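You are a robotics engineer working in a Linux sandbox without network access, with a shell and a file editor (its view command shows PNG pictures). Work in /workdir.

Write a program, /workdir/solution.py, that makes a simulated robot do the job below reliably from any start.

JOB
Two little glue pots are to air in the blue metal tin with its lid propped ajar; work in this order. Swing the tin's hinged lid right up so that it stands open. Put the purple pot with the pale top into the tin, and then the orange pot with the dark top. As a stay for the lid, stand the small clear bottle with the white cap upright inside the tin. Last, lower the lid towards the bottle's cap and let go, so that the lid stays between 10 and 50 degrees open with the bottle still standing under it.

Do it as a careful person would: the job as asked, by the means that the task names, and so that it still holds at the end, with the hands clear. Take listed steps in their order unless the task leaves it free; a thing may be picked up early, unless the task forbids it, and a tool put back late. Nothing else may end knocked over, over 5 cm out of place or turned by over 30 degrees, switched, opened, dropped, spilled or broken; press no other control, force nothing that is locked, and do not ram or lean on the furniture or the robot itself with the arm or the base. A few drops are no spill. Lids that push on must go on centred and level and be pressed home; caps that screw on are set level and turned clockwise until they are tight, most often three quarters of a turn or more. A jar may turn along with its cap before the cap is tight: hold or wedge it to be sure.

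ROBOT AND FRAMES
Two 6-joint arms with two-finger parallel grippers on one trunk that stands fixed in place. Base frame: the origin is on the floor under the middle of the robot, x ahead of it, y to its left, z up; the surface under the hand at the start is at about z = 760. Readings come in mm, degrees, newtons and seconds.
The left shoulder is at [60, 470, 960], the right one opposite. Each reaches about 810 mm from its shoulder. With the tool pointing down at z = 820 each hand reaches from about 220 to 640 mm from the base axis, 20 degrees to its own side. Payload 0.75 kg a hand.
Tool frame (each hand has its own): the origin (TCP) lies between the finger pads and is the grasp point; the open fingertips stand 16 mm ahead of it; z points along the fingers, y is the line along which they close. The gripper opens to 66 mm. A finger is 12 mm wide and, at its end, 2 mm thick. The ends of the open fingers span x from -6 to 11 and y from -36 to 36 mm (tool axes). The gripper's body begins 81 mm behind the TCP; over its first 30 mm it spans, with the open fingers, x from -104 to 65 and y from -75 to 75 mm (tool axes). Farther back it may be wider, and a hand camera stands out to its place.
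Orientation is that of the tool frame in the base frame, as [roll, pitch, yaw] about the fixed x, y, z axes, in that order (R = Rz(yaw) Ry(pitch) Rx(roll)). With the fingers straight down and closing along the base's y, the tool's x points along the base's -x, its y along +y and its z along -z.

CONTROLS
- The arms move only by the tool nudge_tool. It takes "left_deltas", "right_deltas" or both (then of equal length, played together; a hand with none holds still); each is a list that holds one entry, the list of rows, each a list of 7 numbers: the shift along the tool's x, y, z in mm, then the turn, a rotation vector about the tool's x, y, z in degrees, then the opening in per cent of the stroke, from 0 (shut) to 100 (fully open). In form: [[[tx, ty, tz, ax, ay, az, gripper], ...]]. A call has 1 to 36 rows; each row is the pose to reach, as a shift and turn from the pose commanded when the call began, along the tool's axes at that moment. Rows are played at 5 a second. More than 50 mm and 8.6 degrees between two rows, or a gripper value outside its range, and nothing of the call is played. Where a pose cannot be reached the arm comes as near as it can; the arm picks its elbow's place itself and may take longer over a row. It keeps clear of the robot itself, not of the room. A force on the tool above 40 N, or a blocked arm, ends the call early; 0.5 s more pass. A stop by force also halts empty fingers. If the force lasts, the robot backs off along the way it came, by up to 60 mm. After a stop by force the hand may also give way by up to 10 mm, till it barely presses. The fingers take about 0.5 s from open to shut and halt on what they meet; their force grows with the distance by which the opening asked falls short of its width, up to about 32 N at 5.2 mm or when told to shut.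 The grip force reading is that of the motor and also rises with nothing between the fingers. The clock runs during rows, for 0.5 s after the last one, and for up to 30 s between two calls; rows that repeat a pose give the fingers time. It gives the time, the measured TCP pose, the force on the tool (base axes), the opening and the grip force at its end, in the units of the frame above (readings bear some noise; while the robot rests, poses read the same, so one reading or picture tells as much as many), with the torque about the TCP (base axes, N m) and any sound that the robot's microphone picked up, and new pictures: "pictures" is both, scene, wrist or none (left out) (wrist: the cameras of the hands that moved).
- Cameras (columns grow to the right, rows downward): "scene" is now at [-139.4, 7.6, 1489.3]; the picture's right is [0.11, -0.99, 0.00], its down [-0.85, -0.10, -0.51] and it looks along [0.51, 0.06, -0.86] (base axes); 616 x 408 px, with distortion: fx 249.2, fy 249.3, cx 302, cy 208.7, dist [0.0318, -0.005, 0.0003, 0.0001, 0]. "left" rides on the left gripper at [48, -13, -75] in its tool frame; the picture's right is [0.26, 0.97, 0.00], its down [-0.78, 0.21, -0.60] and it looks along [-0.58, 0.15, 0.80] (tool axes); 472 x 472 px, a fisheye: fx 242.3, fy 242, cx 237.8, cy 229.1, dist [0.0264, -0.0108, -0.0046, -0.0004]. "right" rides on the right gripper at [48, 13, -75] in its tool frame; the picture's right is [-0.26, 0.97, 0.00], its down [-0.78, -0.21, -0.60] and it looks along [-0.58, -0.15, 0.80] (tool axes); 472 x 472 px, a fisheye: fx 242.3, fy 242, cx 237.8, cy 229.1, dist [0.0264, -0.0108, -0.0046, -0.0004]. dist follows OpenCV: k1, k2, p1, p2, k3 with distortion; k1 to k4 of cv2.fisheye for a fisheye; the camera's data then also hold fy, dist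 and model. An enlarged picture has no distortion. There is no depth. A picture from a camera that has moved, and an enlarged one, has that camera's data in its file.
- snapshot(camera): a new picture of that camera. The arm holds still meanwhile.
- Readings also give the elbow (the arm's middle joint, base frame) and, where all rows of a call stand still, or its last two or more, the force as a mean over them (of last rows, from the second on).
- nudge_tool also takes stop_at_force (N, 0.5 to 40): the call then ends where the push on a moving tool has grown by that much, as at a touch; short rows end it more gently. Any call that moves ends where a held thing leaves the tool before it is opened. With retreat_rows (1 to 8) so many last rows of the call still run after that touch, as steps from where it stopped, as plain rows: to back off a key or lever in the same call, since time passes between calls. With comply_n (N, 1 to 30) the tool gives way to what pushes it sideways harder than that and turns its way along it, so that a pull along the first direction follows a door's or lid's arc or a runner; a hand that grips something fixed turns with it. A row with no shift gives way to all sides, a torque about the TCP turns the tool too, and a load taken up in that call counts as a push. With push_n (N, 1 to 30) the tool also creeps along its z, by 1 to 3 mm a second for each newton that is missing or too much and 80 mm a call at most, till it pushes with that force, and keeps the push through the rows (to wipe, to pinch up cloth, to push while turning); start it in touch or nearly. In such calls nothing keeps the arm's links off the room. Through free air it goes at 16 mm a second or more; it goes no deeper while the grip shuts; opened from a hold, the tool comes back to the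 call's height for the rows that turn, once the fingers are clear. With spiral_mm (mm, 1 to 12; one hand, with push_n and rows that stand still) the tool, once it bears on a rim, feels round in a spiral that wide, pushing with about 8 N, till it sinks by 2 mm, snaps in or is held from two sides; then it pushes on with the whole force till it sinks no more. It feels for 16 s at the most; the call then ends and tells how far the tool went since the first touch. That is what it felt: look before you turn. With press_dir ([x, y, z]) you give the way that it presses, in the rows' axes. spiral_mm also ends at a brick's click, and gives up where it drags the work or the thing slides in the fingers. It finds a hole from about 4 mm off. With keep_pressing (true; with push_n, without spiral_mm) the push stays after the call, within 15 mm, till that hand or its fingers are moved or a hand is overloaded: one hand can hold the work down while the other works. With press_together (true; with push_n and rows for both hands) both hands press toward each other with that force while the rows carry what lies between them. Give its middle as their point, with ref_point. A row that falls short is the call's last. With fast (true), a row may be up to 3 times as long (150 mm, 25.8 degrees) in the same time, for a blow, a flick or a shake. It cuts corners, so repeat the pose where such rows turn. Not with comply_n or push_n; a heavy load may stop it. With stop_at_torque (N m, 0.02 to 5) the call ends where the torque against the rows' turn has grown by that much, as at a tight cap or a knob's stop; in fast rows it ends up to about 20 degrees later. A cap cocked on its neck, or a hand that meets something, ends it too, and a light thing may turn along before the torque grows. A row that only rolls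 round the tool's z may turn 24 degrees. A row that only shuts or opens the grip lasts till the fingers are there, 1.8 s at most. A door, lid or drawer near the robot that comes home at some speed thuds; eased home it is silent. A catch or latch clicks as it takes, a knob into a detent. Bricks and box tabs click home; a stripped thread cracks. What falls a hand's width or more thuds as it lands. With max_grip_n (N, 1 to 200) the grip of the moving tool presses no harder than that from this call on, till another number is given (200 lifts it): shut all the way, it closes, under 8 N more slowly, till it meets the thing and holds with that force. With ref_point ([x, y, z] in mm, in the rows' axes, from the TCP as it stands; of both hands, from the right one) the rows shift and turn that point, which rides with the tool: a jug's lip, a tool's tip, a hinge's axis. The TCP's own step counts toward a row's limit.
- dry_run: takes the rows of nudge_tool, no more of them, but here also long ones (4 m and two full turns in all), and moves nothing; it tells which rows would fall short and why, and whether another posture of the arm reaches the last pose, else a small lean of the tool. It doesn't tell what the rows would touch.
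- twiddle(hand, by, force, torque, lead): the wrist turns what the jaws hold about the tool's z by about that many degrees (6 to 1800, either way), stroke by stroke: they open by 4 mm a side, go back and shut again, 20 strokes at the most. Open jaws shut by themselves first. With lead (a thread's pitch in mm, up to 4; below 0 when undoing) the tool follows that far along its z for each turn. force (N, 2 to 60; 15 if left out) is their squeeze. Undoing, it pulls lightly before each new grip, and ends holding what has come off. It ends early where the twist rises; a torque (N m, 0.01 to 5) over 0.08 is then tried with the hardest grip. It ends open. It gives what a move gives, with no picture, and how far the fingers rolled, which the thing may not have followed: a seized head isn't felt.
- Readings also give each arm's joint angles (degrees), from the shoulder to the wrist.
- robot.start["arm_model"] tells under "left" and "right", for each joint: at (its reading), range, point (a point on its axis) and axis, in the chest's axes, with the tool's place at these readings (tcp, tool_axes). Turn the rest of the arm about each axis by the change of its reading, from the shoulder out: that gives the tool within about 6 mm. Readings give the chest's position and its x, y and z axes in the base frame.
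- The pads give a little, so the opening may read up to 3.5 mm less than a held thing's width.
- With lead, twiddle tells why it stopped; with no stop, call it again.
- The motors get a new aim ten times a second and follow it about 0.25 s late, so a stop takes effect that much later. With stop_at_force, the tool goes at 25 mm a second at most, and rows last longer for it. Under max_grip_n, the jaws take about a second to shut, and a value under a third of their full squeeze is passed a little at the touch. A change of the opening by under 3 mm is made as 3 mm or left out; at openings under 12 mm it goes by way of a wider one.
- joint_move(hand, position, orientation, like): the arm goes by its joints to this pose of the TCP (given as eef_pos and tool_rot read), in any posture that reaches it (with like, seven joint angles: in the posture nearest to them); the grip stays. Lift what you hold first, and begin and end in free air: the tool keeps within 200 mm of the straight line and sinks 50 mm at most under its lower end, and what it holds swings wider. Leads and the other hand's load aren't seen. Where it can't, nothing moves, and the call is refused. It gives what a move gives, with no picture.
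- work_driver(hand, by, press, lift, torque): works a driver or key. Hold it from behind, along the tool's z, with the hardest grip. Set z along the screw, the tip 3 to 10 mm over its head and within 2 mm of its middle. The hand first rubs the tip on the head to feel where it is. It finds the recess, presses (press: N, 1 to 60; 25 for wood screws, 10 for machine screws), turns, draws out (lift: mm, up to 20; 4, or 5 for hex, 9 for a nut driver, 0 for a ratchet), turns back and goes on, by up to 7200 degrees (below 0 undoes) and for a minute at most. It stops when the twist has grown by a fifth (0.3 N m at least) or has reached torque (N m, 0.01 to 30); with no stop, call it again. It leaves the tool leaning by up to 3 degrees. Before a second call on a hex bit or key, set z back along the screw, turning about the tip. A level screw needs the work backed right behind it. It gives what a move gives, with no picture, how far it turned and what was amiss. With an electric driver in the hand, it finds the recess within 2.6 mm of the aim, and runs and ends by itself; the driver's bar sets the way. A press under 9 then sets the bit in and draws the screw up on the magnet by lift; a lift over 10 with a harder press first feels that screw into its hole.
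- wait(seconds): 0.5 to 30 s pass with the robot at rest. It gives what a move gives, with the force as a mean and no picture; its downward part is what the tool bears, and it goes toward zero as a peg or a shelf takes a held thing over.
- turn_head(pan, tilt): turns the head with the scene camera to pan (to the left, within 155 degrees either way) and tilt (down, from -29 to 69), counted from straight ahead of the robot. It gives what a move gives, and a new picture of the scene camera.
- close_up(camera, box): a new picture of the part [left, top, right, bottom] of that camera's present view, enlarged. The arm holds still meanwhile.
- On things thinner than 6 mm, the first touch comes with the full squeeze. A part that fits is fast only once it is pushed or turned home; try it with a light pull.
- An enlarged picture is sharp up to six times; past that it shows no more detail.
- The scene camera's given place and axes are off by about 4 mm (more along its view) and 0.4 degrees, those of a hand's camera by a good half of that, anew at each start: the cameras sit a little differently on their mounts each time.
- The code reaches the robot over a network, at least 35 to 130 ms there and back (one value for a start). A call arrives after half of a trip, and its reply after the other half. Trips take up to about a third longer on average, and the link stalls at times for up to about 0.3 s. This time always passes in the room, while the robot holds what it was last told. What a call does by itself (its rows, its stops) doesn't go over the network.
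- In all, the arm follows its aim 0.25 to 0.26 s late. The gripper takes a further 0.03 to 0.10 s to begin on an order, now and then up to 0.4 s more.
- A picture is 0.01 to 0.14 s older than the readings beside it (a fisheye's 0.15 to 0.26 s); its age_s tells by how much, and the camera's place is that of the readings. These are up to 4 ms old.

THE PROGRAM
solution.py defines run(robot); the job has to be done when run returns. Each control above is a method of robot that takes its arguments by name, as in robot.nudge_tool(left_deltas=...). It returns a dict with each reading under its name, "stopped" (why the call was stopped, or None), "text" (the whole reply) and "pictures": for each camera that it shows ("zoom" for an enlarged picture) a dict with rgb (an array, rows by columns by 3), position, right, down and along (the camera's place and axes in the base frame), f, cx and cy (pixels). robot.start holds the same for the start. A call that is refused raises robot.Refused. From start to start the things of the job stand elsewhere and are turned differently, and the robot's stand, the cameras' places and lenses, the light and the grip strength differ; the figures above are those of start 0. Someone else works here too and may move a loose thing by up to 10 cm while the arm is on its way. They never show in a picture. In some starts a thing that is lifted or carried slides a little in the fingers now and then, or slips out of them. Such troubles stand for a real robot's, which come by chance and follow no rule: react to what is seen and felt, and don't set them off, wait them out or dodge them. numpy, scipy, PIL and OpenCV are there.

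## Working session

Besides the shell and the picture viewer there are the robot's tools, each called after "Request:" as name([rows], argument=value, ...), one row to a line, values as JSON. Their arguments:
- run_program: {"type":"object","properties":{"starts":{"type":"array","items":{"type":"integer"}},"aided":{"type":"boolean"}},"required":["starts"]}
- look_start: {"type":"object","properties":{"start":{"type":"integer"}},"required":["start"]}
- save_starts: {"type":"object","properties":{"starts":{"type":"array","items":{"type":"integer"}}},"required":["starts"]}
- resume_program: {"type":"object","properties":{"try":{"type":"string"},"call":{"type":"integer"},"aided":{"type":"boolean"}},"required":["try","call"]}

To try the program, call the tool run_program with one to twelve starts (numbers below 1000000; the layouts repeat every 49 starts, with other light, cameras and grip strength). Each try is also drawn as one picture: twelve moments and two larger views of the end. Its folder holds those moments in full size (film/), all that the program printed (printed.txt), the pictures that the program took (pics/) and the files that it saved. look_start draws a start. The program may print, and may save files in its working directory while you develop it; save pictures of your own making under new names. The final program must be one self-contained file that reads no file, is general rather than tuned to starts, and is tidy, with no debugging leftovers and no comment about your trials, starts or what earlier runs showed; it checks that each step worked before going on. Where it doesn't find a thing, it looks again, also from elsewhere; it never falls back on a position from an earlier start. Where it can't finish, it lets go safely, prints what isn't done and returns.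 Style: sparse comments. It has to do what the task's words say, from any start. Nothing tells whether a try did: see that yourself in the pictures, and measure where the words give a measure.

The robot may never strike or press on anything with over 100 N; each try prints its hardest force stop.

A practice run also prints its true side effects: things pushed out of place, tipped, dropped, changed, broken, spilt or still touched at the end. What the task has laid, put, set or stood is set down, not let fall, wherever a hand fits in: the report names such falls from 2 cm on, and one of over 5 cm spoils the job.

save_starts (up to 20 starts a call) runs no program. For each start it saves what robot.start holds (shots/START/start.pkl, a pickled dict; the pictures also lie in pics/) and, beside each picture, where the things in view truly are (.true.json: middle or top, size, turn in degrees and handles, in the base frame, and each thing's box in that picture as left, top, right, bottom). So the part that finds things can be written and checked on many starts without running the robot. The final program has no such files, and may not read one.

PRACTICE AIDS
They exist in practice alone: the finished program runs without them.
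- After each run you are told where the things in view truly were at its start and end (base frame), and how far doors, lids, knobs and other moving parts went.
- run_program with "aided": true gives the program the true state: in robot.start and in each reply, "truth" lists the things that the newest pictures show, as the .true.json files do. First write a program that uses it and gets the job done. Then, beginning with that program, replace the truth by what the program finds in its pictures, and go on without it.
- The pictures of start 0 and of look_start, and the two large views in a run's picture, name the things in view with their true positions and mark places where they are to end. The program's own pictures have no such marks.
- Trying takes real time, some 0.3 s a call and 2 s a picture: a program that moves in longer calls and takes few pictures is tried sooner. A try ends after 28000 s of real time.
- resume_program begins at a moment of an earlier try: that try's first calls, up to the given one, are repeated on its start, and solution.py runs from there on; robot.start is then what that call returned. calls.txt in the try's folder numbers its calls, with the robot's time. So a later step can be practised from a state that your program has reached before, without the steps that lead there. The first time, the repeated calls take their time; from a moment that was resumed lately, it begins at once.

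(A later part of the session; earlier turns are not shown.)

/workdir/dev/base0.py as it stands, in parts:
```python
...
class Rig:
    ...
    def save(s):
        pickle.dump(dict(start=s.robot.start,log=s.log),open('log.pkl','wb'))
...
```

Request:
run_program(starts=[1012,1013,1014,1015,1016,1017,1018,1019,1020,1021,1022,1023])

```text
start 1012: the program ran to its end; ended at 413 s after 176 calls; force stops 0; side effects: none; picture: runs/032_start1012/film.png
truly, at the start (base frame, mm): cash tin lid middle [429.0, -183.0, 832.0], turned to -0.0 degrees (shut 0.0, open 105.0); uv glue pot middle [326.0, -468.0, 769.0], turned -69.0 degrees; cash tin middle [429.0, -184.0, 795.0], turned 165.0 degrees; frame glue pot middle [389.0, -455.0, 769.0], turned 88.0 degrees; alcohol bottle middle [411.0, 27.0, 808.0], turned -61.0 degrees; uv curing lamp plug middle [565.0, 420.0, 802.0], turned 90.0 degrees; opening pick middle [401.0, 550.0, 760.0], turned 90.0 degrees; nylon spudger middle [330.0, 550.0, 762.0], turned 90.0 degrees; ultrasonic bath plug middle [565.0, 610.0, 802.0], turned 90.0 degrees; opening pick middle [401.0, 610.0, 760.0], turned 90.0 degrees; wireless charging pad plug middle [565.0, 270.0, 802.0], turned 90.0 degrees; uv curing lamp cord middle [637.0, 385.0, 778.0]; ultrasonic bath cord middle [649.0, 572.0, 777.0]; steel screw dish middle [550.0, -500.0, 767.0], turned 90.0 degrees
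truly, at the end (base frame, mm): cash tin lid middle [429.0, -185.0, 857.0], turned to 16.5 degrees (shut 0.0, open 105.0); uv glue pot middle [390.0, -170.0, 773.0], turned -55.0 degrees; cash tin middle [430.0, -183.0, 795.0], turned 165.0 degrees; alcohol bottle middle [439.0, -149.0, 812.0], turned -30.0 degrees; nylon spudger middle [330.0, 550.0, 762.0], turned 90.0 degrees; opening pick middle [401.0, 550.0, 760.0], turned 90.0 degrees; opening pick middle [401.0, 610.0, 760.0], turned 90.0 degrees; uv curing lamp plug middle [565.0, 420.0, 802.0], turned 90.0 degrees; ultrasonic bath plug middle [565.0, 610.0, 802.0], turned 90.0 degrees; steel screw dish middle [550.0, -500.0, 767.0], turned 90.0 degrees; glue spreader middle [430.0, 760.0, 763.0], turned 90.0 degrees
truly, parts that move: cash tin lid turns from 0 (shut) to 105 (open) degrees: -0 at the start, -0 to 105 on the way, 16.5 at the end; parts box lid turns from 0 (shut) to 150 (open) degrees: -0 at the start, -0 to -0 on the way, -0 at the end; purple tweezers leg turns from 0 (shut) to 1 (open) degrees: -0 at the start, -0 to -0 on the way, -0 at the end; blower bulb slides from 0 (shut) to 14 (open) mm: -0 at the start, -0 to -0 on the way, -0 at the end
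Trying to put the bottle into the tin: the right hand has lost its hold.
Trying to put the bottle into the tin: the right hand has lost its hold.
Done: the lid rests on the bottle, 16 degrees open.

start 1013: the program ran to its end; ended at 355 s after 164 calls; force stops 0; side effects: none; picture: runs/032_start1013/film.png
truly, at the start (base frame, mm): cash tin lid middle [443.0, 3.0, 832.0], turned to -0.0 degrees (shut 0.0, open 105.0); uv glue pot middle [345.0, -349.0, 769.0], turned 172.0 degrees; cash tin middle [442.0, 3.0, 795.0], turned 103.0 degrees; frame glue pot middle [344.0, -277.0, 769.0], turned 58.0 degrees; alcohol bottle middle [408.0, 177.0, 808.0], turned -51.0 degrees; lid middle [408.0, 177.0, 852.0], turned -51.0 degrees
truly, at the end (base frame, mm): cash tin lid middle [425.0, -9.0, 861.0], turned to 19.5 degrees (shut 0.0, open 105.0); uv glue pot middle [438.0, -52.0, 773.0], turned 172.0 degrees; cash tin middle [429.0, -8.0, 795.0], turned 102.0 degrees; frame glue pot middle [464.0, 0.0, 773.0], turned 59.0 degrees; alcohol bottle middle [432.0, 61.0, 812.0], turned -65.0 degrees; nylon spudger middle [330.0, 700.0, 762.0], turned 90.0 degrees; uv curing lamp plug middle [565.0, 570.0, 802.0], turned 90.0 degrees; wireless charging pad plug middle [565.0, 420.0, 802.0], turned 90.0 degrees; opening pick middle [402.0, 700.0, 760.0], turned 90.0 degrees; opening pick middle [402.0, 760.0, 760.0], turned 90.0 degrees; steel screw dish middle [550.0, -350.0, 767.0], turned 90.0 degrees
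truly, parts that move: cash tin lid turns from 0 (shut) to 105 (open) degrees: -0 at the start, -0 to 105 on the way, 19.5 at the end; parts box lid turns from 0 (shut) to 150 (open) degrees: -0 at the start, -0 to -0 on the way, -0 at the end; blower bulb slides from 0 (shut) to 14 (open) mm: -0 at the start, -0 to -0 on the way, -0 at the end; steel tweezers leg turns from 0 (shut) to 1 (open) degrees: -0 at the start, -0 to -0 on the way, -0 at the end; purple tweezers leg turns from 0 (shut) to 1 (open) degrees: -0 at the start, -0 to -0 on the way, -0 at the end; black swivel cap turns from 0 (shut) to 360 (open) degrees: -2.8 at the start, -2.8 to -2.8 on the way, -2.8 at the end
Done: the lid rests on the bottle, 18 degrees open.

start 1014: the program ran to its end; ended at 307 s after 147 calls; force stops 0; side effects: none; picture: runs/032_start1014/film.png
truly, at the start (base frame, mm): cash tin lid middle [414.0, -42.0, 832.0], turned to -0.0 degrees (shut 0.0, open 105.0); uv glue pot middle [313.0, -221.0, 769.0], turned -133.0 degrees; cash tin middle [415.0, -42.0, 795.0], turned -87.0 degrees; frame glue pot middle [394.0, -409.0, 769.0], turned 12.0 degrees; alcohol bottle middle [396.0, 135.0, 808.0], turned 16.0 degrees; lid middle [396.0, 135.0, 852.0], turned 16.0 degrees; steel screw dish middle [550.0, -400.0, 767.0], turned 90.0 degrees; screen heating plate plug middle [565.0, 220.0, 802.0], turned 90.0 degrees
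truly, at the end (base frame, mm): cash tin lid middle [418.0, -43.0, 862.0], turned to 19.9 degrees (shut 0.0, open 105.0); uv glue pot middle [417.0, -44.0, 773.0], turned -105.0 degrees; cash tin middle [413.0, -43.0, 795.0], turned -86.0 degrees; frame glue pot middle [400.0, -88.0, 773.0], turned 28.0 degrees; alcohol bottle middle [394.0, 21.0, 812.0], turned 17.0 degrees; nylon spudger middle [330.0, 650.0, 762.0], turned 90.0 degrees; opening pick middle [402.0, 650.0, 760.0], turned 90.0 degrees; uv curing lamp plug middle [565.0, 520.0, 802.0], turned 90.0 degrees; opening pick middle [402.0, 710.0, 760.0], turned 90.0 degrees; wireless charging pad plug middle [565.0, 370.0, 802.0], turned 90.0 degrees; steel screw dish middle [550.0, -400.0, 767.0], turned 90.0 degrees; ultrasonic bath plug middle [565.0, 710.0, 802.0], turned 90.0 degrees
truly, parts that move: cash tin lid turns from 0 (shut) to 105 (open) degrees: -0 at the start, -0 to 105 on the way, 19.9 at the end; parts box lid turns from 0 (shut) to 150 (open) degrees: -0 at the start, -0 to -0 on the way, -0 at the end; blower bulb slides from 0 (shut) to 14 (open) mm: -0 at the start, -0 to -0 on the way, -0 at the end
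Done: the lid rests on the bottle, 20 degrees open.

start 1015: the program ran to its end; ended at 314 s after 145 calls; force stops 0; side effects: none; picture: runs/032_start1015/film.png
truly, at the start (base frame, mm): cash tin lid middle [410.0, -74.0, 832.0], turned to -0.0 degrees (shut 0.0, open 105.0); uv glue pot middle [271.0, -313.0, 769.0], turned -161.0 degrees; cash tin middle [409.0, -73.0, 795.0], turned 61.0 degrees; frame glue pot middle [375.0, -364.0, 769.0], turned -34.0 degrees; alcohol bottle middle [387.0, 112.0, 808.0], turned -122.0 degrees; lid middle [387.0, 112.0, 852.0], turned -122.0 degrees; screen heating plate plug middle [565.0, 220.0, 802.0], turned 90.0 degrees; steel screw dish middle [550.0, -400.0, 767.0], turned 90.0 degrees
truly, at the end (base frame, mm): cash tin lid middle [404.0, -74.0, 861.0], turned to 19.3 degrees (shut 0.0, open 105.0); uv glue pot middle [423.0, -86.0, 773.0], turned -176.0 degrees; cash tin middle [407.0, -76.0, 795.0], turned 61.0 degrees; frame glue pot middle [373.0, -135.0, 773.0], turned -19.0 degrees; alcohol bottle middle [456.0, -26.0, 812.0], turned -122.0 degrees; nylon spudger middle [330.0, 650.0, 762.0], turned 90.0 degrees; opening pick middle [402.0, 650.0, 760.0], turned 90.0 degrees; uv curing lamp plug middle [565.0, 520.0, 802.0], turned 90.0 degrees; opening pick middle [402.0, 710.0, 760.0], turned 90.0 degrees; wireless charging pad plug middle [565.0, 370.0, 802.0], turned 90.0 degrees; steel screw dish middle [550.0, -400.0, 767.0], turned 90.0 degrees; ultrasonic bath plug middle [565.0, 710.0, 802.0], turned 90.0 degrees
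truly, parts that move: cash tin lid turns from 0 (shut) to 105 (open) degrees: -0 at the start, -0 to 105 on the way, 19.3 at the end; parts box lid turns from 0 (shut) to 150 (open) degrees: -0 at the start, -0 to -0 on the way, -0 at the end; purple tweezers leg turns from 0 (shut) to 1 (open) degrees: -0 at the start, -0 to -0 on the way, -0 at the end; blower bulb slides from 0 (shut) to 14 (open) mm: -0 at the start, -0 to -0 on the way, -0 at the end; black swivel cap turns from 0 (shut) to 360 (open) degrees: -2.8 at the start, -2.8 to -2.8 on the way, -2.8 at the end
Done: the lid rests on the bottle, 19 degrees open.

start 1016: the program ran to its end; ended at 315 s after 142 calls; force stops 0; side effects: none; picture: runs/032_start1016/film.png
truly, at the start (base frame, mm): cash tin lid middle [433.0, -189.0, 832.0], turned to -0.0 degrees (shut 0.0, open 105.0); uv glue pot middle [313.0, -400.0, 769.0], turned 179.0 degrees; cash tin middle [432.0, -190.0, 795.0], turned 115.0 degrees; frame glue pot middle [396.0, -388.0, 769.0], turned 60.0 degrees; alcohol bottle middle [394.0, 84.0, 808.0], turned 34.0 degrees; nylon spudger middle [330.0, 600.0, 762.0], turned 90.0 degrees; opening pick middle [402.0, 600.0, 760.0], turned 90.0 degrees; uv curing lamp plug middle [565.0, 470.0, 802.0], turned 90.0 degrees
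truly, at the end (base frame, mm): cash tin lid middle [431.0, -190.0, 857.0], turned to 16.7 degrees (shut 0.0, open 105.0); cash tin middle [434.0, -189.0, 795.0], turned 115.0 degrees; alcohol bottle middle [466.0, -178.0, 812.0], turned 50.0 degrees; nylon spudger middle [330.0, 600.0, 762.0], turned 90.0 degrees; opening pick middle [402.0, 600.0, 760.0], turned 90.0 degrees; opening pick middle [402.0, 660.0, 760.0], turned 90.0 degrees; uv curing lamp plug middle [565.0, 470.0, 802.0], turned 90.0 degrees; ultrasonic bath plug middle [565.0, 660.0, 802.0], turned 90.0 degrees; steel screw dish middle [550.0, -450.0, 767.0], turned 90.0 degrees; wireless charging pad plug middle [565.0, 320.0, 802.0], turned 90.0 degrees
truly, parts that move: cash tin lid turns from 0 (shut) to 105 (open) degrees: -0 at the start, -0 to 105 on the way, 16.7 at the end; parts box lid turns from 0 (shut) to 150 (open) degrees: -0 at the start, -0 to -0 on the way, -0 at the end; blower bulb slides from 0 (shut) to 14 (open) mm: -0 at the start, -0 to -0 on the way, -0 at the end; steel tweezers leg turns from 0 (shut) to 1 (open) degrees: -0 at the start, -0 to -0 on the way, -0 at the end; purple tweezers leg turns from 0 (shut) to 1 (open) degrees: -0 at the start, -0 to -0 on the way, -0 at the end
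Done: the lid rests on the bottle, 17 degrees open.

start 1017: the program ran to its end; ended at 363 s after 161 calls; force stops 0; side effects: none; picture: runs/032_start1017/film.png
truly, at the start (base frame, mm): cash tin lid middle [432.0, -63.0, 832.0], turned to -0.0 degrees (shut 0.0, open 105.0); uv glue pot middle [276.0, -267.0, 769.0], turned -117.0 degrees; cash tin middle [433.0, -64.0, 795.0], turned -121.0 degrees; frame glue pot middle [425.0, -276.0, 769.0], turned 138.0 degrees; alcohol bottle middle [402.0, 143.0, 808.0], turned 176.0 degrees; uv curing lamp plug middle [565.0, 520.0, 802.0], turned 90.0 degrees; wireless charging pad plug middle [565.0, 370.0, 802.0], turned 90.0 degrees; opening pick middle [402.0, 650.0, 760.0], turned 90.0 degrees; nylon spudger middle [330.0, 650.0, 762.0], turned 90.0 degrees; uv curing lamp cord middle [637.0, 484.0, 778.0]; lid middle [402.0, 143.0, 852.0], turned 176.0 degrees; opening pick middle [402.0, 710.0, 760.0], turned 90.0 degrees; screen heating plate plug middle [565.0, 220.0, 802.0], turned 90.0 degrees; wireless charging pad cord middle [638.0, 334.0, 778.0]
truly, at the end (base frame, mm): cash tin lid middle [382.0, -34.0, 861.0], turned to 19.4 degrees (shut 0.0, open 105.0); uv glue pot middle [380.0, -31.0, 773.0], turned -87.0 degrees; cash tin middle [378.0, -31.0, 795.0], turned -121.0 degrees; frame glue pot middle [341.0, -61.0, 773.0], turned 126.0 degrees; alcohol bottle middle [387.0, 15.0, 812.0], turned -168.0 degrees; nylon spudger middle [330.0, 650.0, 762.0], turned 90.0 degrees; opening pick middle [402.0, 650.0, 760.0], turned 90.0 degrees; uv curing lamp plug middle [565.0, 520.0, 802.0], turned 90.0 degrees; opening pick middle [402.0, 710.0, 760.0], turned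 90.0 degrees; wireless charging pad plug middle [565.0, 370.0, 802.0], turned 90.0 degrees; steel screw dish middle [550.0, -400.0, 767.0], turned 90.0 degrees; ultrasonic bath plug middle [565.0, 710.0, 802.0], turned 90.0 degrees
truly, parts that move: cash tin lid turns from 0 (shut) to 105 (open) degrees: -0 at the start, -0 to 105 on the way, 19.4 at the end; parts box lid turns from 0 (shut) to 150 (open) degrees: -0 at the start, -0 to -0 on the way, -0 at the end; blower bulb slides from 0 (shut) to 14 (open) mm: -0 at the start, -0 to -0 on the way, -0 at the end; black swivel cap turns from 0 (shut) to 360 (open) degrees: -2.8 at the start, -2.8 to -2.8 on the way, -2.8 at the end
Trying to open the lid: the tin is not where it was.
Done: the lid rests on the bottle, 19 degrees open.

start 1018: the program ran to its end; ended at 393 s after 172 calls; force stops 0; side effects: none; picture: runs/032_start1018/film.png
truly, at the start (base frame, mm): cash tin lid middle [416.0, -128.0, 832.0], turned to -0.0 degrees (shut 0.0, open 105.0); uv glue pot middle [334.0, -318.0, 769.0], turned -1.0 degrees; cash tin middle [415.0, -127.0, 795.0], turned 57.0 degrees; frame glue pot middle [369.0, -415.0, 769.0], turned -155.0 degrees; alcohol bottle middle [389.0, 90.0, 808.0], turned 70.0 degrees; uv curing lamp plug middle [565.0, 470.0, 802.0], turned 90.0 degrees; opening pick middle [402.0, 600.0, 760.0], turned 90.0 degrees; wireless charging pad plug middle [565.0, 320.0, 802.0], turned 90.0 degrees; nylon spudger middle [330.0, 600.0, 762.0], turned 90.0 degrees; ultrasonic bath plug middle [565.0, 660.0, 802.0], turned 90.0 degrees; opening pick middle [402.0, 660.0, 760.0], turned 90.0 degrees; uv curing lamp cord middle [637.0, 434.0, 778.0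]; ultrasonic bath cord middle [649.0, 621.0, 777.0]
truly, at the end (base frame, mm): cash tin lid middle [409.0, -123.0, 867.0], turned to 23.5 degrees (shut 0.0, open 105.0); uv glue pot middle [418.0, -156.0, 773.0], turned -31.0 degrees; cash tin middle [415.0, -126.0, 795.0], turned 57.0 degrees; frame glue pot middle [362.0, -174.0, 773.0], turned -155.0 degrees; alcohol bottle middle [450.0, -70.0, 812.0], turned 69.0 degrees; nylon spudger middle [330.0, 600.0, 762.0], turned 90.0 degrees; opening pick middle [402.0, 600.0, 760.0], turned 90.0 degrees; opening pick middle [402.0, 660.0, 760.0], turned 90.0 degrees; uv curing lamp plug middle [565.0, 470.0, 802.0], turned 90.0 degrees; steel screw dish middle [550.0, -450.0, 767.0], turned 90.0 degrees; ultrasonic bath plug middle [565.0, 660.0, 802.0], turned 90.0 degrees; wireless charging pad plug middle [565.0, 320.0, 802.0], turned 90.0 degrees
truly, parts that move: cash tin lid turns from 0 (shut) to 105 (open) degrees: -0 at the start, -0 to 105 on the way, 23.5 at the end; parts box lid turns from 0 (shut) to 150 (open) degrees: -0 at the start, -0 to -0 on the way, -0 at the end; black swivel cap turns from 0 (shut) to 360 (open) degrees: -2.8 at the start, -2.8 to -2.8 on the way, -2.8 at the end; blower bulb slides from 0 (shut) to 14 (open) mm: -0 at the start, -0 to -0 on the way, -0 at the end; purple tweezers leg turns from 0 (shut) to 1 (open) degrees: -0 at the start, -0 to -0 on the way, -0 at the end
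Done: the lid rests on the bottle, 23 degrees open.

start 1019: the program ran to its end; ended at 376 s after 167 calls; force stops 0; side effects: none; picture: runs/032_start1019/film.png
truly, at the start (base frame, mm): cash tin lid middle [459.0, -136.0, 832.0], turned to -0.0 degrees (shut 0.0, open 105.0); uv glue pot middle [314.0, -304.0, 769.0], turned -128.0 degrees; cash tin middle [458.0, -136.0, 795.0], turned 98.0 degrees; frame glue pot middle [322.0, -197.0, 769.0], turned -169.0 degrees; alcohol bottle middle [416.0, 131.0, 808.0], turned 151.0 degrees; lid middle [416.0, 131.0, 852.0], turned 151.0 degrees; steel screw dish middle [550.0, -400.0, 767.0], turned 90.0 degrees
truly, at the end (base frame, mm): cash tin lid middle [481.0, -210.0, 861.0], turned to 19.5 degrees (shut 0.0, open 105.0); cash tin middle [486.0, -209.0, 795.0], turned 99.0 degrees; alcohol bottle middle [493.0, -143.0, 812.0], turned -164.0 degrees; nylon spudger middle [330.0, 650.0, 762.0], turned 90.0 degrees; opening pick middle [402.0, 650.0, 760.0], turned 90.0 degrees; uv curing lamp plug middle [565.0, 520.0, 802.0], turned 90.0 degrees; opening pick middle [402.0, 710.0, 760.0], turned 90.0 degrees; wireless charging pad plug middle [565.0, 370.0, 802.0], turned 90.0 degrees; steel screw dish middle [550.0, -400.0, 767.0], turned 90.0 degrees; ultrasonic bath plug middle [565.0, 710.0, 802.0], turned 90.0 degrees
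truly, parts that move: cash tin lid turns from 0 (shut) to 105 (open) degrees: -0 at the start, -0 to 105 on the way, 19.5 at the end; parts box lid turns from 0 (shut) to 150 (open) degrees: -0 at the start, -0 to -0 on the way, -0 at the end; blower bulb slides from 0 (shut) to 14 (open) mm: -0 at the start, -0 to -0 on the way, -0 at the end; steel tweezers leg turns from 0 (shut) to 1 (open) degrees: -0 at the start, -0 to -0 on the way, -0 at the end; purple tweezers leg turns from 0 (shut) to 1 (open) degrees: -0 at the start, -0 to -0 on the way, -0 at the end; blue swivel cap turns from 0 (shut) to 360 (open) degrees: -1.7 at the start, -1.7 to -1.7 on the way, -1.7 at the end; parts box latch turns from 0 (shut) to 80 (open) degrees: -0 at the start, -0 to -0 on the way, -0 at the end
Done: the lid rests on the bottle, 19 degrees open.

start 1020: the program ran to its end; ended at 315 s after 141 calls; force stops 0; side effects: none; picture: runs/032_start1020/film.png
truly, at the start (base frame, mm): cash tin lid middle [437.0, -98.0, 832.0], turned to -0.0 degrees (shut 0.0, open 105.0); uv glue pot middle [431.0, -329.0, 769.0], turned -41.0 degrees; cash tin middle [436.0, -98.0, 795.0], turned 95.0 degrees; frame glue pot middle [419.0, -269.0, 769.0], turned 118.0 degrees; alcohol bottle middle [382.0, 141.0, 808.0], turned -37.0 degrees; lid middle [382.0, 141.0, 852.0], turned -37.0 degrees; screen heating plate plug middle [565.0, 220.0, 802.0], turned 90.0 degrees
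truly, at the end (base frame, mm): cash tin lid middle [430.0, -99.0, 867.0], turned to 23.3 degrees (shut 0.0, open 105.0); uv glue pot middle [454.0, -118.0, 773.0], turned -87.0 degrees; cash tin middle [436.0, -98.0, 795.0], turned 95.0 degrees; frame glue pot middle [432.0, -75.0, 773.0], turned 134.0 degrees; alcohol bottle middle [429.0, -12.0, 812.0], turned -66.0 degrees; nylon spudger middle [330.0, 650.0, 762.0], turned 90.0 degrees; opening pick middle [402.0, 650.0, 760.0], turned 90.0 degrees; uv curing lamp plug middle [565.0, 520.0, 802.0], turned 90.0 degrees; wireless charging pad plug middle [565.0, 370.0, 802.0], turned 90.0 degrees; opening pick middle [402.0, 710.0, 760.0], turned 90.0 degrees; steel screw dish middle [550.0, -400.0, 767.0], turned 90.0 degrees; ultrasonic bath plug middle [565.0, 710.0, 802.0], turned 90.0 degrees
truly, parts that move: cash tin lid turns from 0 (shut) to 105 (open) degrees: -0 at the start, -0 to 105 on the way, 23.3 at the end; parts box lid turns from 0 (shut) to 150 (open) degrees: -0 at the start, -0 to -0 on the way, -0 at the end; blower bulb slides from 0 (shut) to 14 (open) mm: -0 at the start, -0 to -0 on the way, -0 at the end; steel tweezers leg turns from 0 (shut) to 1 (open) degrees: -0 at the start, -0 to -0 on the way, -0 at the end; purple tweezers leg turns from 0 (shut) to 1 (open) degrees: -0 at the start, -0 to -0 on the way, -0 at the end; black swivel cap turns from 0 (shut) to 360 (open) degrees: -2.8 at the start, -2.8 to -2.8 on the way, -2.8 at the end
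Done: the lid rests on the bottle, 22 degrees open.

start 1021: the program ran to its end; ended at 373 s after 158 calls; force stops 0; side effects: none; picture: runs/032_start1021/film.png
truly, at the start (base frame, mm): cash tin lid middle [465.0, -112.0, 832.0], turned to -0.0 degrees (shut 0.0, open 105.0); uv glue pot middle [363.0, -434.0, 769.0], turned 48.0 degrees; cash tin middle [465.0, -113.0, 795.0], turned 162.0 degrees; frame glue pot middle [347.0, -350.0, 769.0], turned -77.0 degrees; alcohol bottle middle [415.0, 87.0, 808.0], turned -115.0 degrees; uv curing lamp plug middle [565.0, 470.0, 802.0], turned 90.0 degrees; opening pick middle [402.0, 600.0, 760.0], turned 90.0 degrees; wireless charging pad plug middle [565.0, 320.0, 802.0], turned 90.0 degrees; nylon spudger middle [330.0, 600.0, 762.0], turned 90.0 degrees; ultrasonic bath plug middle [565.0, 660.0, 802.0], turned 90.0 degrees; opening pick middle [402.0, 660.0, 760.0], turned 90.0 degrees; lid middle [415.0, 87.0, 852.0], turned -115.0 degrees; uv curing lamp cord middle [637.0, 434.0, 778.0]; ultrasonic bath cord middle [649.0, 621.0, 777.0]
truly, at the end (base frame, mm): cash tin lid middle [465.0, -115.0, 862.0], turned to 19.9 degrees (shut 0.0, open 105.0); uv glue pot middle [471.0, -95.0, 773.0], turned 62.0 degrees; cash tin middle [466.0, -111.0, 795.0], turned 161.0 degrees; frame glue pot middle [509.0, -125.0, 773.0], turned -109.0 degrees; alcohol bottle middle [410.0, -77.0, 812.0], turned -115.0 degrees; nylon spudger middle [330.0, 600.0, 762.0], turned 90.0 degrees; opening pick middle [402.0, 600.0, 760.0], turned 90.0 degrees; opening pick middle [402.0, 660.0, 760.0], turned 90.0 degrees; uv curing lamp plug middle [565.0, 470.0, 802.0], turned 90.0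 degrees; steel screw dish middle [550.0, -450.0, 767.0], turned 90.0 degrees; ultrasonic bath plug middle [565.0, 660.0, 802.0], turned 90.0 degrees; wireless charging pad plug middle [565.0, 320.0, 802.0], turned 90.0 degrees
truly, parts that move: cash tin lid turns from 0 (shut) to 105 (open) degrees: -0 at the start, -0 to 105 on the way, 19.9 at the end; parts box lid turns from 0 (shut) to 150 (open) degrees: -0 at the start, -0 to -0 on the way, -0 at the end; blower bulb slides from 0 (shut) to 14 (open) mm: -0 at the start, -0 to -0 on the way, -0 at the end; steel tweezers leg turns from 0 (shut) to 1 (open) degrees: -0 at the start, -0 to -0 on the way, -0 at the end; purple tweezers leg turns from 0 (shut) to 1 (open) degrees: -0 at the start, -0 to -0 on the way, -0 at the end; black swivel cap turns from 0 (shut) to 360 (open) degrees: -2.8 at the start, -2.8 to -2.8 on the way, -2.8 at the end
Trying to put the orange pot into the tin: the orange pot is not where it should be.
Done: the lid rests on the bottle, 20 degrees open.

start 1022: the program ran to its end; ended at 974 s after 324 calls; force stops 0; side effects: none; picture: runs/032_start1022/film.png
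truly, at the start (base frame, mm): cash tin lid middle [442.0, -187.0, 832.0], turned to -0.0 degrees (shut 0.0, open 105.0); uv glue pot middle [402.0, -441.0, 769.0], turned 160.0 degrees; cash tin middle [442.0, -188.0, 795.0], turned -178.0 degrees; frame glue pot middle [427.0, -355.0, 769.0], turned 54.0 degrees; alcohol bottle middle [399.0, 86.0, 808.0], turned 73.0 degrees; uv curing lamp plug middle [565.0, 470.0, 802.0], turned 90.0 degrees; opening pick middle [401.0, 600.0, 760.0], turned 90.0 degrees; wireless charging pad plug middle [565.0, 320.0, 802.0], turned 90.0 degrees; nylon spudger middle [330.0, 600.0, 762.0], turned 90.0 degrees; ultrasonic bath plug middle [565.0, 660.0, 802.0], turned 90.0 degrees; opening pick middle [401.0, 660.0, 760.0], turned 90.0 degrees; steel screw dish middle [550.0, -450.0, 767.0], turned 90.0 degrees; uv curing lamp cord middle [637.0, 435.0, 778.0]; ultrasonic bath cord middle [649.0, 622.0, 777.0]
truly, at the end (base frame, mm): cash tin lid middle [443.0, -193.0, 857.0], turned to 16.7 degrees (shut 0.0, open 105.0); uv glue pot middle [423.0, -191.0, 773.0], turned -169.0 degrees; cash tin middle [443.0, -191.0, 795.0], turned -179.0 degrees; frame glue pot middle [377.0, -175.0, 773.0], turned 129.0 degrees; alcohol bottle middle [462.0, -157.0, 812.0], turned 74.0 degrees; nylon spudger middle [330.0, 600.0, 762.0], turned 90.0 degrees; opening pick middle [401.0, 600.0, 760.0], turned 90.0 degrees; opening pick middle [401.0, 660.0, 760.0], turned 90.0 degrees; uv curing lamp plug middle [565.0, 470.0, 802.0], turned 90.0 degrees; steel screw dish middle [550.0, -450.0, 767.0], turned 90.0 degrees; ultrasonic bath plug middle [565.0, 660.0, 802.0], turned 90.0 degrees; wireless charging pad plug middle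 [565.0, 320.0, 802.0], turned 90.0 degrees
truly, parts that move: cash tin lid turns from 0 (shut) to 105 (open) degrees: -0 at the start, -0 to 105 on the way, 16.7 at the end; parts box lid turns from 0 (shut) to 150 (open) degrees: -0 at the start, -0 to -0 on the way, -0 at the end; blower bulb slides from 0 (shut) to 14 (open) mm: -0 at the start, -0 to -0 on the way, -0 at the end; purple tweezers leg turns from 0 (shut) to 1 (open) degrees: -0 at the start, -0 to -0 on the way, -0 at the end; parts box latch turns from 0 (shut) to 80 (open) degrees: -0 at the start, -0 to -0 on the way, -0 at the end; white phone side key slides from 0 (shut) to 1 (open) mm: -0 at the start, -0 to -0 on the way, -0 at the end; black swivel cap turns from 0 (shut) to 360 (open) degrees: -2.8 at the start, -2.8 to -2.8 on the way, -2.8 at the end; cracked black phone side key slides from 0 (shut) to 1 (open) mm: -0 at the start, -0 to -0 on the way, -0 at the end
Done: the lid rests on the bottle, 16 degrees open.

start 1023: the program ran to its end; ended at 389 s after 175 calls; force stops 0; side effects: none; picture: runs/032_start1023/film.png
truly, at the start (base frame, mm): cash tin lid middle [445.0, -109.0, 832.0], turned to -0.0 degrees (shut 0.0, open 105.0); uv glue pot middle [375.0, -330.0, 769.0], turned 177.0 degrees; cash tin middle [445.0, -108.0, 795.0], turned 18.0 degrees; frame glue pot middle [368.0, -394.0, 769.0], turned -103.0 degrees; alcohol bottle middle [421.0, 130.0, 808.0], turned -106.0 degrees; uv curing lamp plug middle [565.0, 520.0, 802.0], turned 90.0 degrees; wireless charging pad plug middle [565.0, 370.0, 802.0], turned 90.0 degrees; opening pick middle [402.0, 650.0, 760.0], turned 90.0 degrees; nylon spudger middle [330.0, 650.0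, 762.0], turned 90.0 degrees; uv curing lamp cord middle [637.0, 484.0, 778.0]; steel screw dish middle [550.0, -400.0, 767.0], turned 90.0 degrees; ultrasonic bath plug middle [565.0, 710.0, 802.0], turned 90.0 degrees; opening pick middle [402.0, 710.0, 760.0], turned 90.0 degrees; screen heating plate plug middle [565.0, 220.0, 802.0], turned 90.0 degrees; lid middle [421.0, 130.0, 852.0], turned -106.0 degrees; wireless charging pad cord middle [638.0, 334.0, 778.0]
truly, at the end (base frame, mm): cash tin lid middle [433.0, -157.0, 868.0], turned to 24.1 degrees (shut 0.0, open 105.0); uv glue pot middle [441.0, -181.0, 773.0], turned 133.0 degrees; cash tin middle [435.0, -163.0, 795.0], turned 18.0 degrees; frame glue pot middle [391.0, -173.0, 773.0], turned -103.0 degrees; alcohol bottle middle [477.0, -147.0, 812.0], turned -90.0 degrees; nylon spudger middle [330.0, 650.0, 762.0], turned 90.0 degrees; opening pick middle [402.0, 650.0, 760.0], turned 90.0 degrees; uv curing lamp plug middle [565.0, 520.0, 802.0], turned 90.0 degrees; opening pick middle [402.0, 710.0, 760.0], turned 90.0 degrees; wireless charging pad plug middle [565.0, 370.0, 802.0], turned 90.0 degrees; steel screw dish middle [550.0, -400.0, 767.0], turned 90.0 degrees; ultrasonic bath plug middle [565.0, 710.0, 802.0], turned 90.0 degrees
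truly, parts that move: cash tin lid turns from 0 (shut) to 105 (open) degrees: -0 at the start, -0 to 105 on the way, 24.1 at the end; parts box lid turns from 0 (shut) to 150 (open) degrees: -0 at the start, -0 to -0 on the way, -0 at the end; purple tweezers leg turns from 0 (shut) to 1 (open) degrees: -0 at the start, -0 to -0 on the way, -0 at the end; black swivel cap turns from 0 (shut) to 360 (open) degrees: -2.8 at the start, -2.8 to -2.8 on the way, -2.8 at the end; blower bulb slides from 0 (shut) to 14 (open) mm: -0 at the start, -0 to -0 on the way, -0 at the end; parts box latch turns from 0 (shut) to 80 (open) degrees: -0 at the start, -0 to -0 on the way, -0 at the end
Trying to open the lid: the tin is not where it was.
Done: the lid rests on the bottle, 24 degrees open.
```

```bash
cd /workdir/runs; head -5 032_start1022/calls.txt | cut -c1-160; awk '{print $1,$2,$3,$4,$5}' 032_start1022/calls.txt | cut -c1-40 | sed -n '38,330p' | awk '{printf "%s | ", $0; if (NR%8==0) print ""}' | cut -c1-260 | head -40
```

```text
1 1.4 s joint_move
2 2.7 s joint_move
3 4.0 s turn_head
4 4.1 s close_up
5 4.2 s close_up
38 93.0 s snapshot  | 39 96.6 s nudge_tool  | 40 99.2 s nudge_tool  | 41 99.3 s snapshot  | 42 104.2 s nudge_tool  | 43 104.3 s snapshot  | 44 112.1 s nudge_tool  | 45 112.2 s snapshot  | 
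46 115.0 s nudge_tool  | 47 115.1 s snapshot  | 48 119.6 s nudge_tool  | 49 123.8 s nudge_tool  | 50 123.9 s snapshot  | 51 129.6 s nudge_tool  | 52 135.0 s nudge_tool  | 53 138.2 s nudge_tool  | 
54 138.2 s snapshot  | 55 143.7 s nudge_tool  | 56 144.2 s snapshot  | 57 144.5 s close_up  | 58 144.7 s close_up  | 59 144.9 s close_up  | 60 145.0 s close_up  | 61 145.2 s close_up  | 
62 145.3 s close_up  | 63 145.5 s close_up  | 64 145.6 s close_up  | 65 150.1 s nudge_tool  | 66 150.2 s snapshot  | 67 155.1 s nudge_tool  | 68 164.1 s nudge_tool  | 69 165.7 s nudge_tool  | 
70 165.7 s snapshot  | 71 171.7 s nudge_tool  | 72 173.3 s nudge_tool  | 73 180.1 s nudge_tool  | 74 180.2 s snapshot  | 75 184.5 s nudge_tool  | 76 193.0 s nudge_tool  | 77 193.1 s snapshot  | 
78 199.3 s nudge_tool  | 79 208.0 s nudge_tool  | 80 209.6 s nudge_tool  | 81 209.7 s snapshot  | 82 215.6 s nudge_tool  | 83 217.2 s nudge_tool  | 84 225.8 s nudge_tool  | 85 225.9 s snapshot  | 
86 231.6 s nudge_tool  | 87 240.4 s nudge_tool  | 88 242.0 s nudge_tool  | 89 242.1 s snapshot  | 90 248.1 s nudge_tool  | 91 249.7 s nudge_tool  | 92 256.2 s nudge_tool  | 93 256.3 s snapshot  | 
94 260.7 s nudge_tool  | 95 268.7 s nudge_tool  | 96 268.8 s snapshot  | 97 274.6 s nudge_tool  | 98 280.5 s nudge_tool  | 99 280.6 s snapshot  | 100 283.7 s nudge_tool  | 101 291.5 s nudge_tool  | 
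102 291.6 s snapshot  | 103 297.5 s nudge_tool  | 104 310.3 s nudge_tool  | 105 311.3 s nudge_tool  | 106 311.4 s snapshot  | 107 313.5 s nudge_tool  | 108 313.6 s snapshot  | 109 315.2 s nudge_tool  | 
110 317.0 s nudge_tool  | 111 322.6 s nudge_tool  | 112 328.2 s nudge_tool  | 113 330.1 s nudge_tool  | 114 332.3 s nudge_tool  | 115 335.9 s nudge_tool  | 116 336.7 s joint_move  | 117 336.8 s close_up  | 
118 337.4 s close_up  | 119 337.7 s close_up  | 120 337.8 s close_up  | 121 338.0 s close_up  | 122 338.1 s close_up  | 123 338.3 s close_up  | 124 345.4 s nudge_tool  | 125 345.5 s snapshot  | 
126 352.7 s nudge_tool  | 127 362.5 s nudge_tool  | 128 363.5 s nudge_tool  | 129 363.6 s snapshot  | 130 371.0 s nudge_tool  | 131 372.0 s nudge_tool  | 132 379.5 s nudge_tool  | 133 379.6 s snapshot  | 
134 384.8 s nudge_tool  | 135 394.6 s nudge_tool  | 136 394.6 s snapshot  | 137 402.2 s nudge_tool  | 138 410.4 s nudge_tool  | 139 412.8 s nudge_tool  | 140 412.8 s snapshot  | 141 418.5 s nudge_tool  | 
142 420.9 s nudge_tool  | 143 432.5 s nudge_tool  | 144 432.6 s snapshot  | 145 434.9 s nudge_tool  | 146 434.9 s snapshot  | 147 436.6 s nudge_tool  | 148 438.5 s nudge_tool  | 149 440.9 s nudge_tool  | 
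150 446.5 s nudge_tool  | 151 450.3 s nudge_tool  | 152 450.4 s snapshot  | 153 453.1 s nudge_tool  | 154 454.3 s nudge_tool  | 155 455.5 s nudge_tool  | 156 457.3 s nudge_tool  | 157 460.5 s nudge_tool  | 
158 462.3 s nudge_tool  | 159 462.4 s snapshot  | 160 469.6 s nudge_tool  | 161 470.4 s joint_move  | 162 470.4 s close_up  | 163 471.0 s close_up  | 164 471.1 s close_up  | 165 471.2 s close_up  | 
166 471.4 s close_up  | 167 471.5 s close_up  | 168 478.2 s nudge_tool  | 169 478.3 s snapshot  | 170 484.8 s nudge_tool  | 171 494.7 s nudge_tool  | 172 494.8 s snapshot  | 173 502.4 s nudge_tool  | 
174 510.2 s nudge_tool  | 175 510.3 s snapshot  | 176 516.1 s nudge_tool  | 177 523.2 s nudge_tool  | 178 523.3 s snapshot  | 179 528.6 s nudge_tool  | 180 538.4 s nudge_tool  | 181 540.7 s nudge_tool  | 
182 540.8 s snapshot  | 183 548.4 s nudge_tool  | 184 551.1 s nudge_tool  | 185 559.0 s nudge_tool  | 186 560.5 s nudge_tool  | 187 560.6 s snapshot  | 188 566.4 s nudge_tool  | 189 568.0 s nudge_tool  | 
190 580.3 s nudge_tool  | 191 580.4 s snapshot  | 192 582.8 s nudge_tool  | 193 582.9 s snapshot  | 194 584.5 s nudge_tool  | 195 586.6 s nudge_tool  | 196 589.0 s nudge_tool  | 197 594.5 s nudge_tool  | 
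198 598.5 s nudge_tool  | 199 598.6 s snapshot  | 200 601.7 s nudge_tool  | 201 602.9 s nudge_tool  | 202 604.0 s nudge_tool  | 203 605.8 s nudge_tool  | 204 609.0 s nudge_tool  | 205 610.8 s nudge_tool  | 
206 610.9 s snapshot  | 207 618.2 s nudge_tool  | 208 619.0 s joint_move  | 209 619.1 s close_up  | 210 619.7 s close_up  | 211 619.9 s close_up  | 212 620.0 s close_up  | 213 620.1 s close_up  | 
214 620.3 s close_up  | 215 627.7 s nudge_tool  | 216 628.7 s nudge_tool  | 217 628.8 s snapshot  | 218 636.4 s nudge_tool  | 219 637.4 s nudge_tool  | 220 645.7 s nudge_tool  | 221 648.1 s nudge_tool  | 
222 648.2 s snapshot  | 223 653.9 s nudge_tool  | 224 656.3 s nudge_tool  | 225 663.3 s nudge_tool  | 226 663.4 s snapshot  | 227 668.3 s nudge_tool  | 228 677.7 s nudge_tool  | 229 679.2 s nudge_tool  | 
230 679.3 s snapshot  | 231 686.5 s nudge_tool  | 232 687.5 s nudge_tool  | 233 695.0 s nudge_tool  | 234 696.6 s nudge_tool  | 235 696.7 s snapshot  | 236 702.4 s nudge_tool  | 237 704.0 s nudge_tool  | 
238 712.3 s nudge_tool  | 239 714.0 s nudge_tool  | 240 714.1 s snapshot  | 241 719.9 s nudge_tool  | 242 721.5 s nudge_tool  | 243 731.3 s nudge_tool  | 244 732.9 s nudge_tool  | 245 733.0 s snapshot  | 
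246 741.1 s nudge_tool  | 247 742.7 s nudge_tool  | 248 751.0 s nudge_tool  | 249 752.7 s nudge_tool  | 250 752.7 s snapshot  | 251 758.8 s nudge_tool  | 252 760.4 s nudge_tool  | 253 768.4 s nudge_tool  | 
254 768.5 s snapshot  | 255 774.4 s nudge_tool  | 256 783.0 s nudge_tool  | 257 783.1 s snapshot  | 258 789.9 s nudge_tool  | 259 798.3 s nudge_tool  | 260 798.3 s snapshot  | 261 804.1 s nudge_tool  | 
262 813.8 s nudge_tool  | 263 816.0 s nudge_tool  | 264 816.1 s snapshot  | 265 818.6 s nudge_tool  | 266 818.8 s snapshot  | 267 820.3 s nudge_tool  | 268 822.3 s nudge_tool  | 269 825.1 s nudge_tool  | 
270 829.3 s nudge_tool  | 271 829.4 s snapshot  | 272 832.1 s nudge_tool  | 273 833.3 s nudge_tool  | 274 834.5 s nudge_tool  | 275 835.7 s nudge_tool  | 276 836.9 s nudge_tool  | 277 838.1 s nudge_tool  | 
278 839.3 s nudge_tool  | 279 841.1 s nudge_tool  | 280 844.9 s nudge_tool  | 281 846.7 s nudge_tool  | 282 846.8 s snapshot  | 283 854.2 s nudge_tool  | 284 855.0 s joint_move  | 285 855.1 s close_up  | 
286 855.8 s close_up  | 287 855.9 s close_up  | 288 856.0 s close_up  | 289 856.2 s close_up  | 290 856.3 s close_up  | 291 863.4 s nudge_tool  | 292 863.5 s snapshot  | 293 870.4 s nudge_tool  | 
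294 880.7 s nudge_tool  | 295 882.9 s nudge_tool  | 296 883.0 s snapshot  | 297 890.8 s nudge_tool  | 298 891.8 s nudge_tool  | 299 899.0 s nudge_tool  | 300 899.0 s snapshot  | 301 904.1 s nudge_tool  | 
302 912.4 s nudge_tool  | 303 914.0 s nudge_tool  | 304 914.1 s snapshot  | 305 920.3 s nudge_tool  | 306 921.9 s nudge_tool  | 307 932.0 s nudge_tool  | 308 933.2 s nudge_tool  | 309 933.2 s snapshot  | 
310 941.2 s nudge_tool  | 311 942.4 s nudge_tool  | 312 946.6 s nudge_tool  | 313 946.7 s snapshot  | 314 949.1 s nudge_tool  | 315 949.2 s snapshot  | 316 951.5 s nudge_tool  | 317 953.2 s nudge_tool  | 
318 958.8 s nudge_tool  | 319 963.0 s nudge_tool  | 320 964.8 s nudge_tool  | 321 967.0 s nudge_tool  | 322 972.6 s nudge_tool  | 323 973.4 s joint_move  | 324 973.5 s close_up  | 
```

View /workdir/runs/032_start1022/film.png

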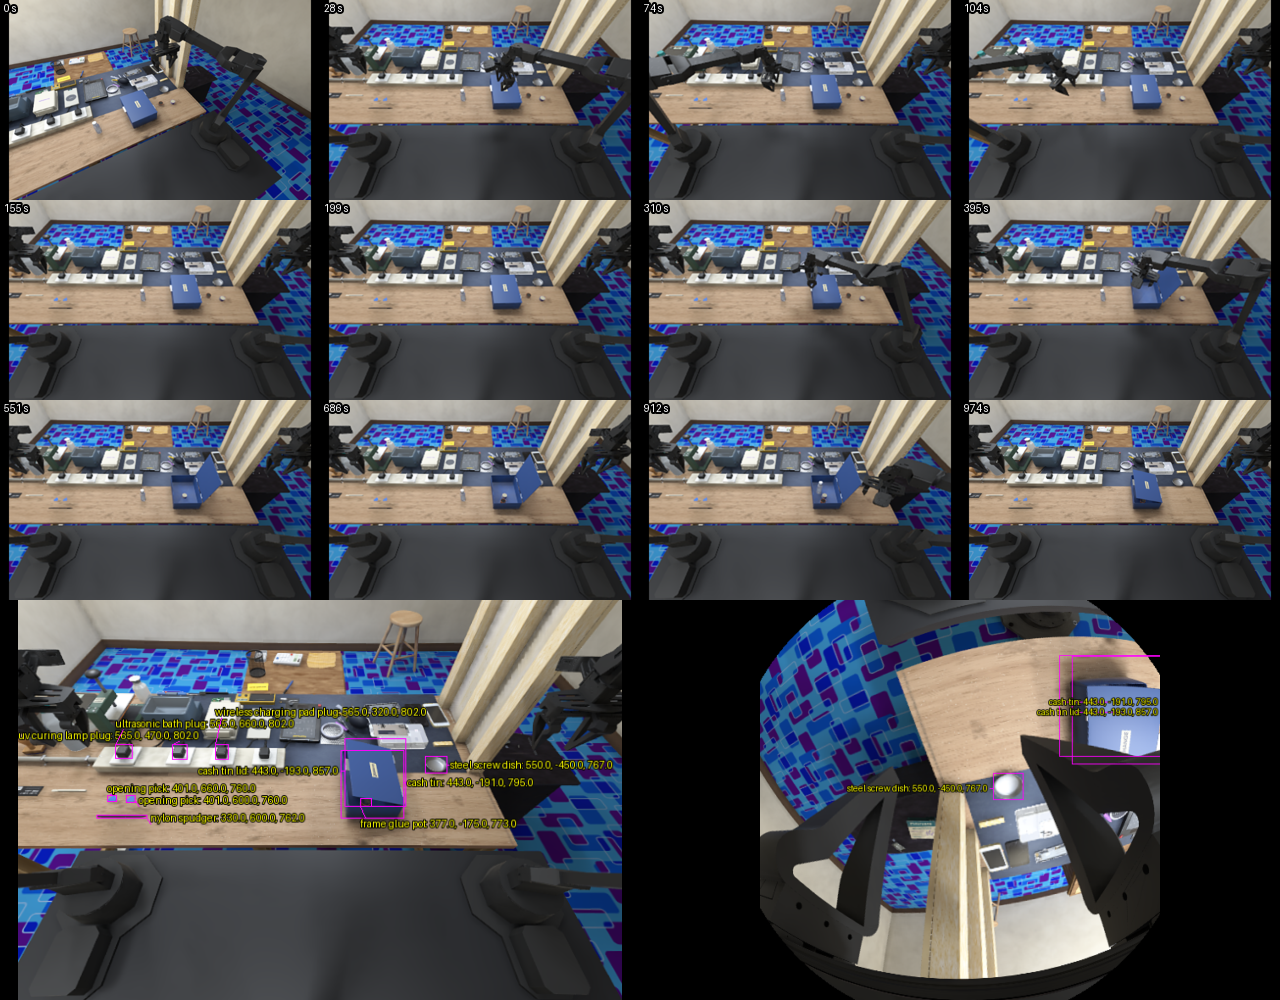

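```bash
cd /workdir/runs/032_start1022; ls pics | grep -v json | head -48 | tr '\n' ' '; cat pics/$(ls pics | grep zoom.json | head -1) | head -c 700
```

```text
000_left.png 000_right.png 000_scene.png 003_scene.png 004_zoom.png 005_zoom.png 006_zoom.png 007_zoom.png 009_right.png 012_right.png 015_right.png 017_right.png 021_right.png 027_right.png 031_left.png 034_left.png 037_left.png 039_left.png 043_left.png 049_left.png 053_left.png 056_left.png 059_left.png 061_left.png 065_left.png 071_left.png 073_scene.png 074_zoom.png 075_zoom.png 076_zoom.png 077_zoom.png 078_zoom.png 079_zoom.png 080_zoom.png 081_zoom.png 083_right.png 089_right.png 094_right.png 098_right.png 103_left.png 108_left.png 113_right.png 118_right.png 122_right.png 125_right.png 129_left.png 134_right.png 136_right.png {"position": [-134.2, -0.1, 1494.6], "right": [-0.0022, -1.0, 0.0], "down": [-0.8193, 0.0018, -0.5734], "along": [0.5734, -0.0013, -0.8193], "f": 1270.3, "cx": -348.5, "cy": 169.3, "age_s": 0.046}
```

```bash
cd /workdir; python - <<'E'
from PIL import Image
d='runs/032_start1022/pics/'
fs=['075_zoom','077_zoom','078_zoom','079_zoom','080_zoom','081_zoom']
W=Image.new('RGB',(1232,1224))
for i,f in enumerate(fs): W.paste(Image.open(d+f+'.png').convert('RGB'),(616*(i%2),408*(i//2)))
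W.save('pics/m1.png')
E
cat runs/032_start1022/pics/031_left.json
```

```text
{"position": [264.3, 298.3, 1037.2], "right": [0.3781, 0.9257, -0.0003], "down": [0.7416, -0.3028, 0.5986], "along": [0.554, -0.2266, -0.801], "f": 242.3, "cx": 237.8, "cy": 229.1, "fy": 242.0, "dist": [0.0264, -0.0108, -0.0046, -0.0004], "model": "fisheye", "age_s": 0.246}
```

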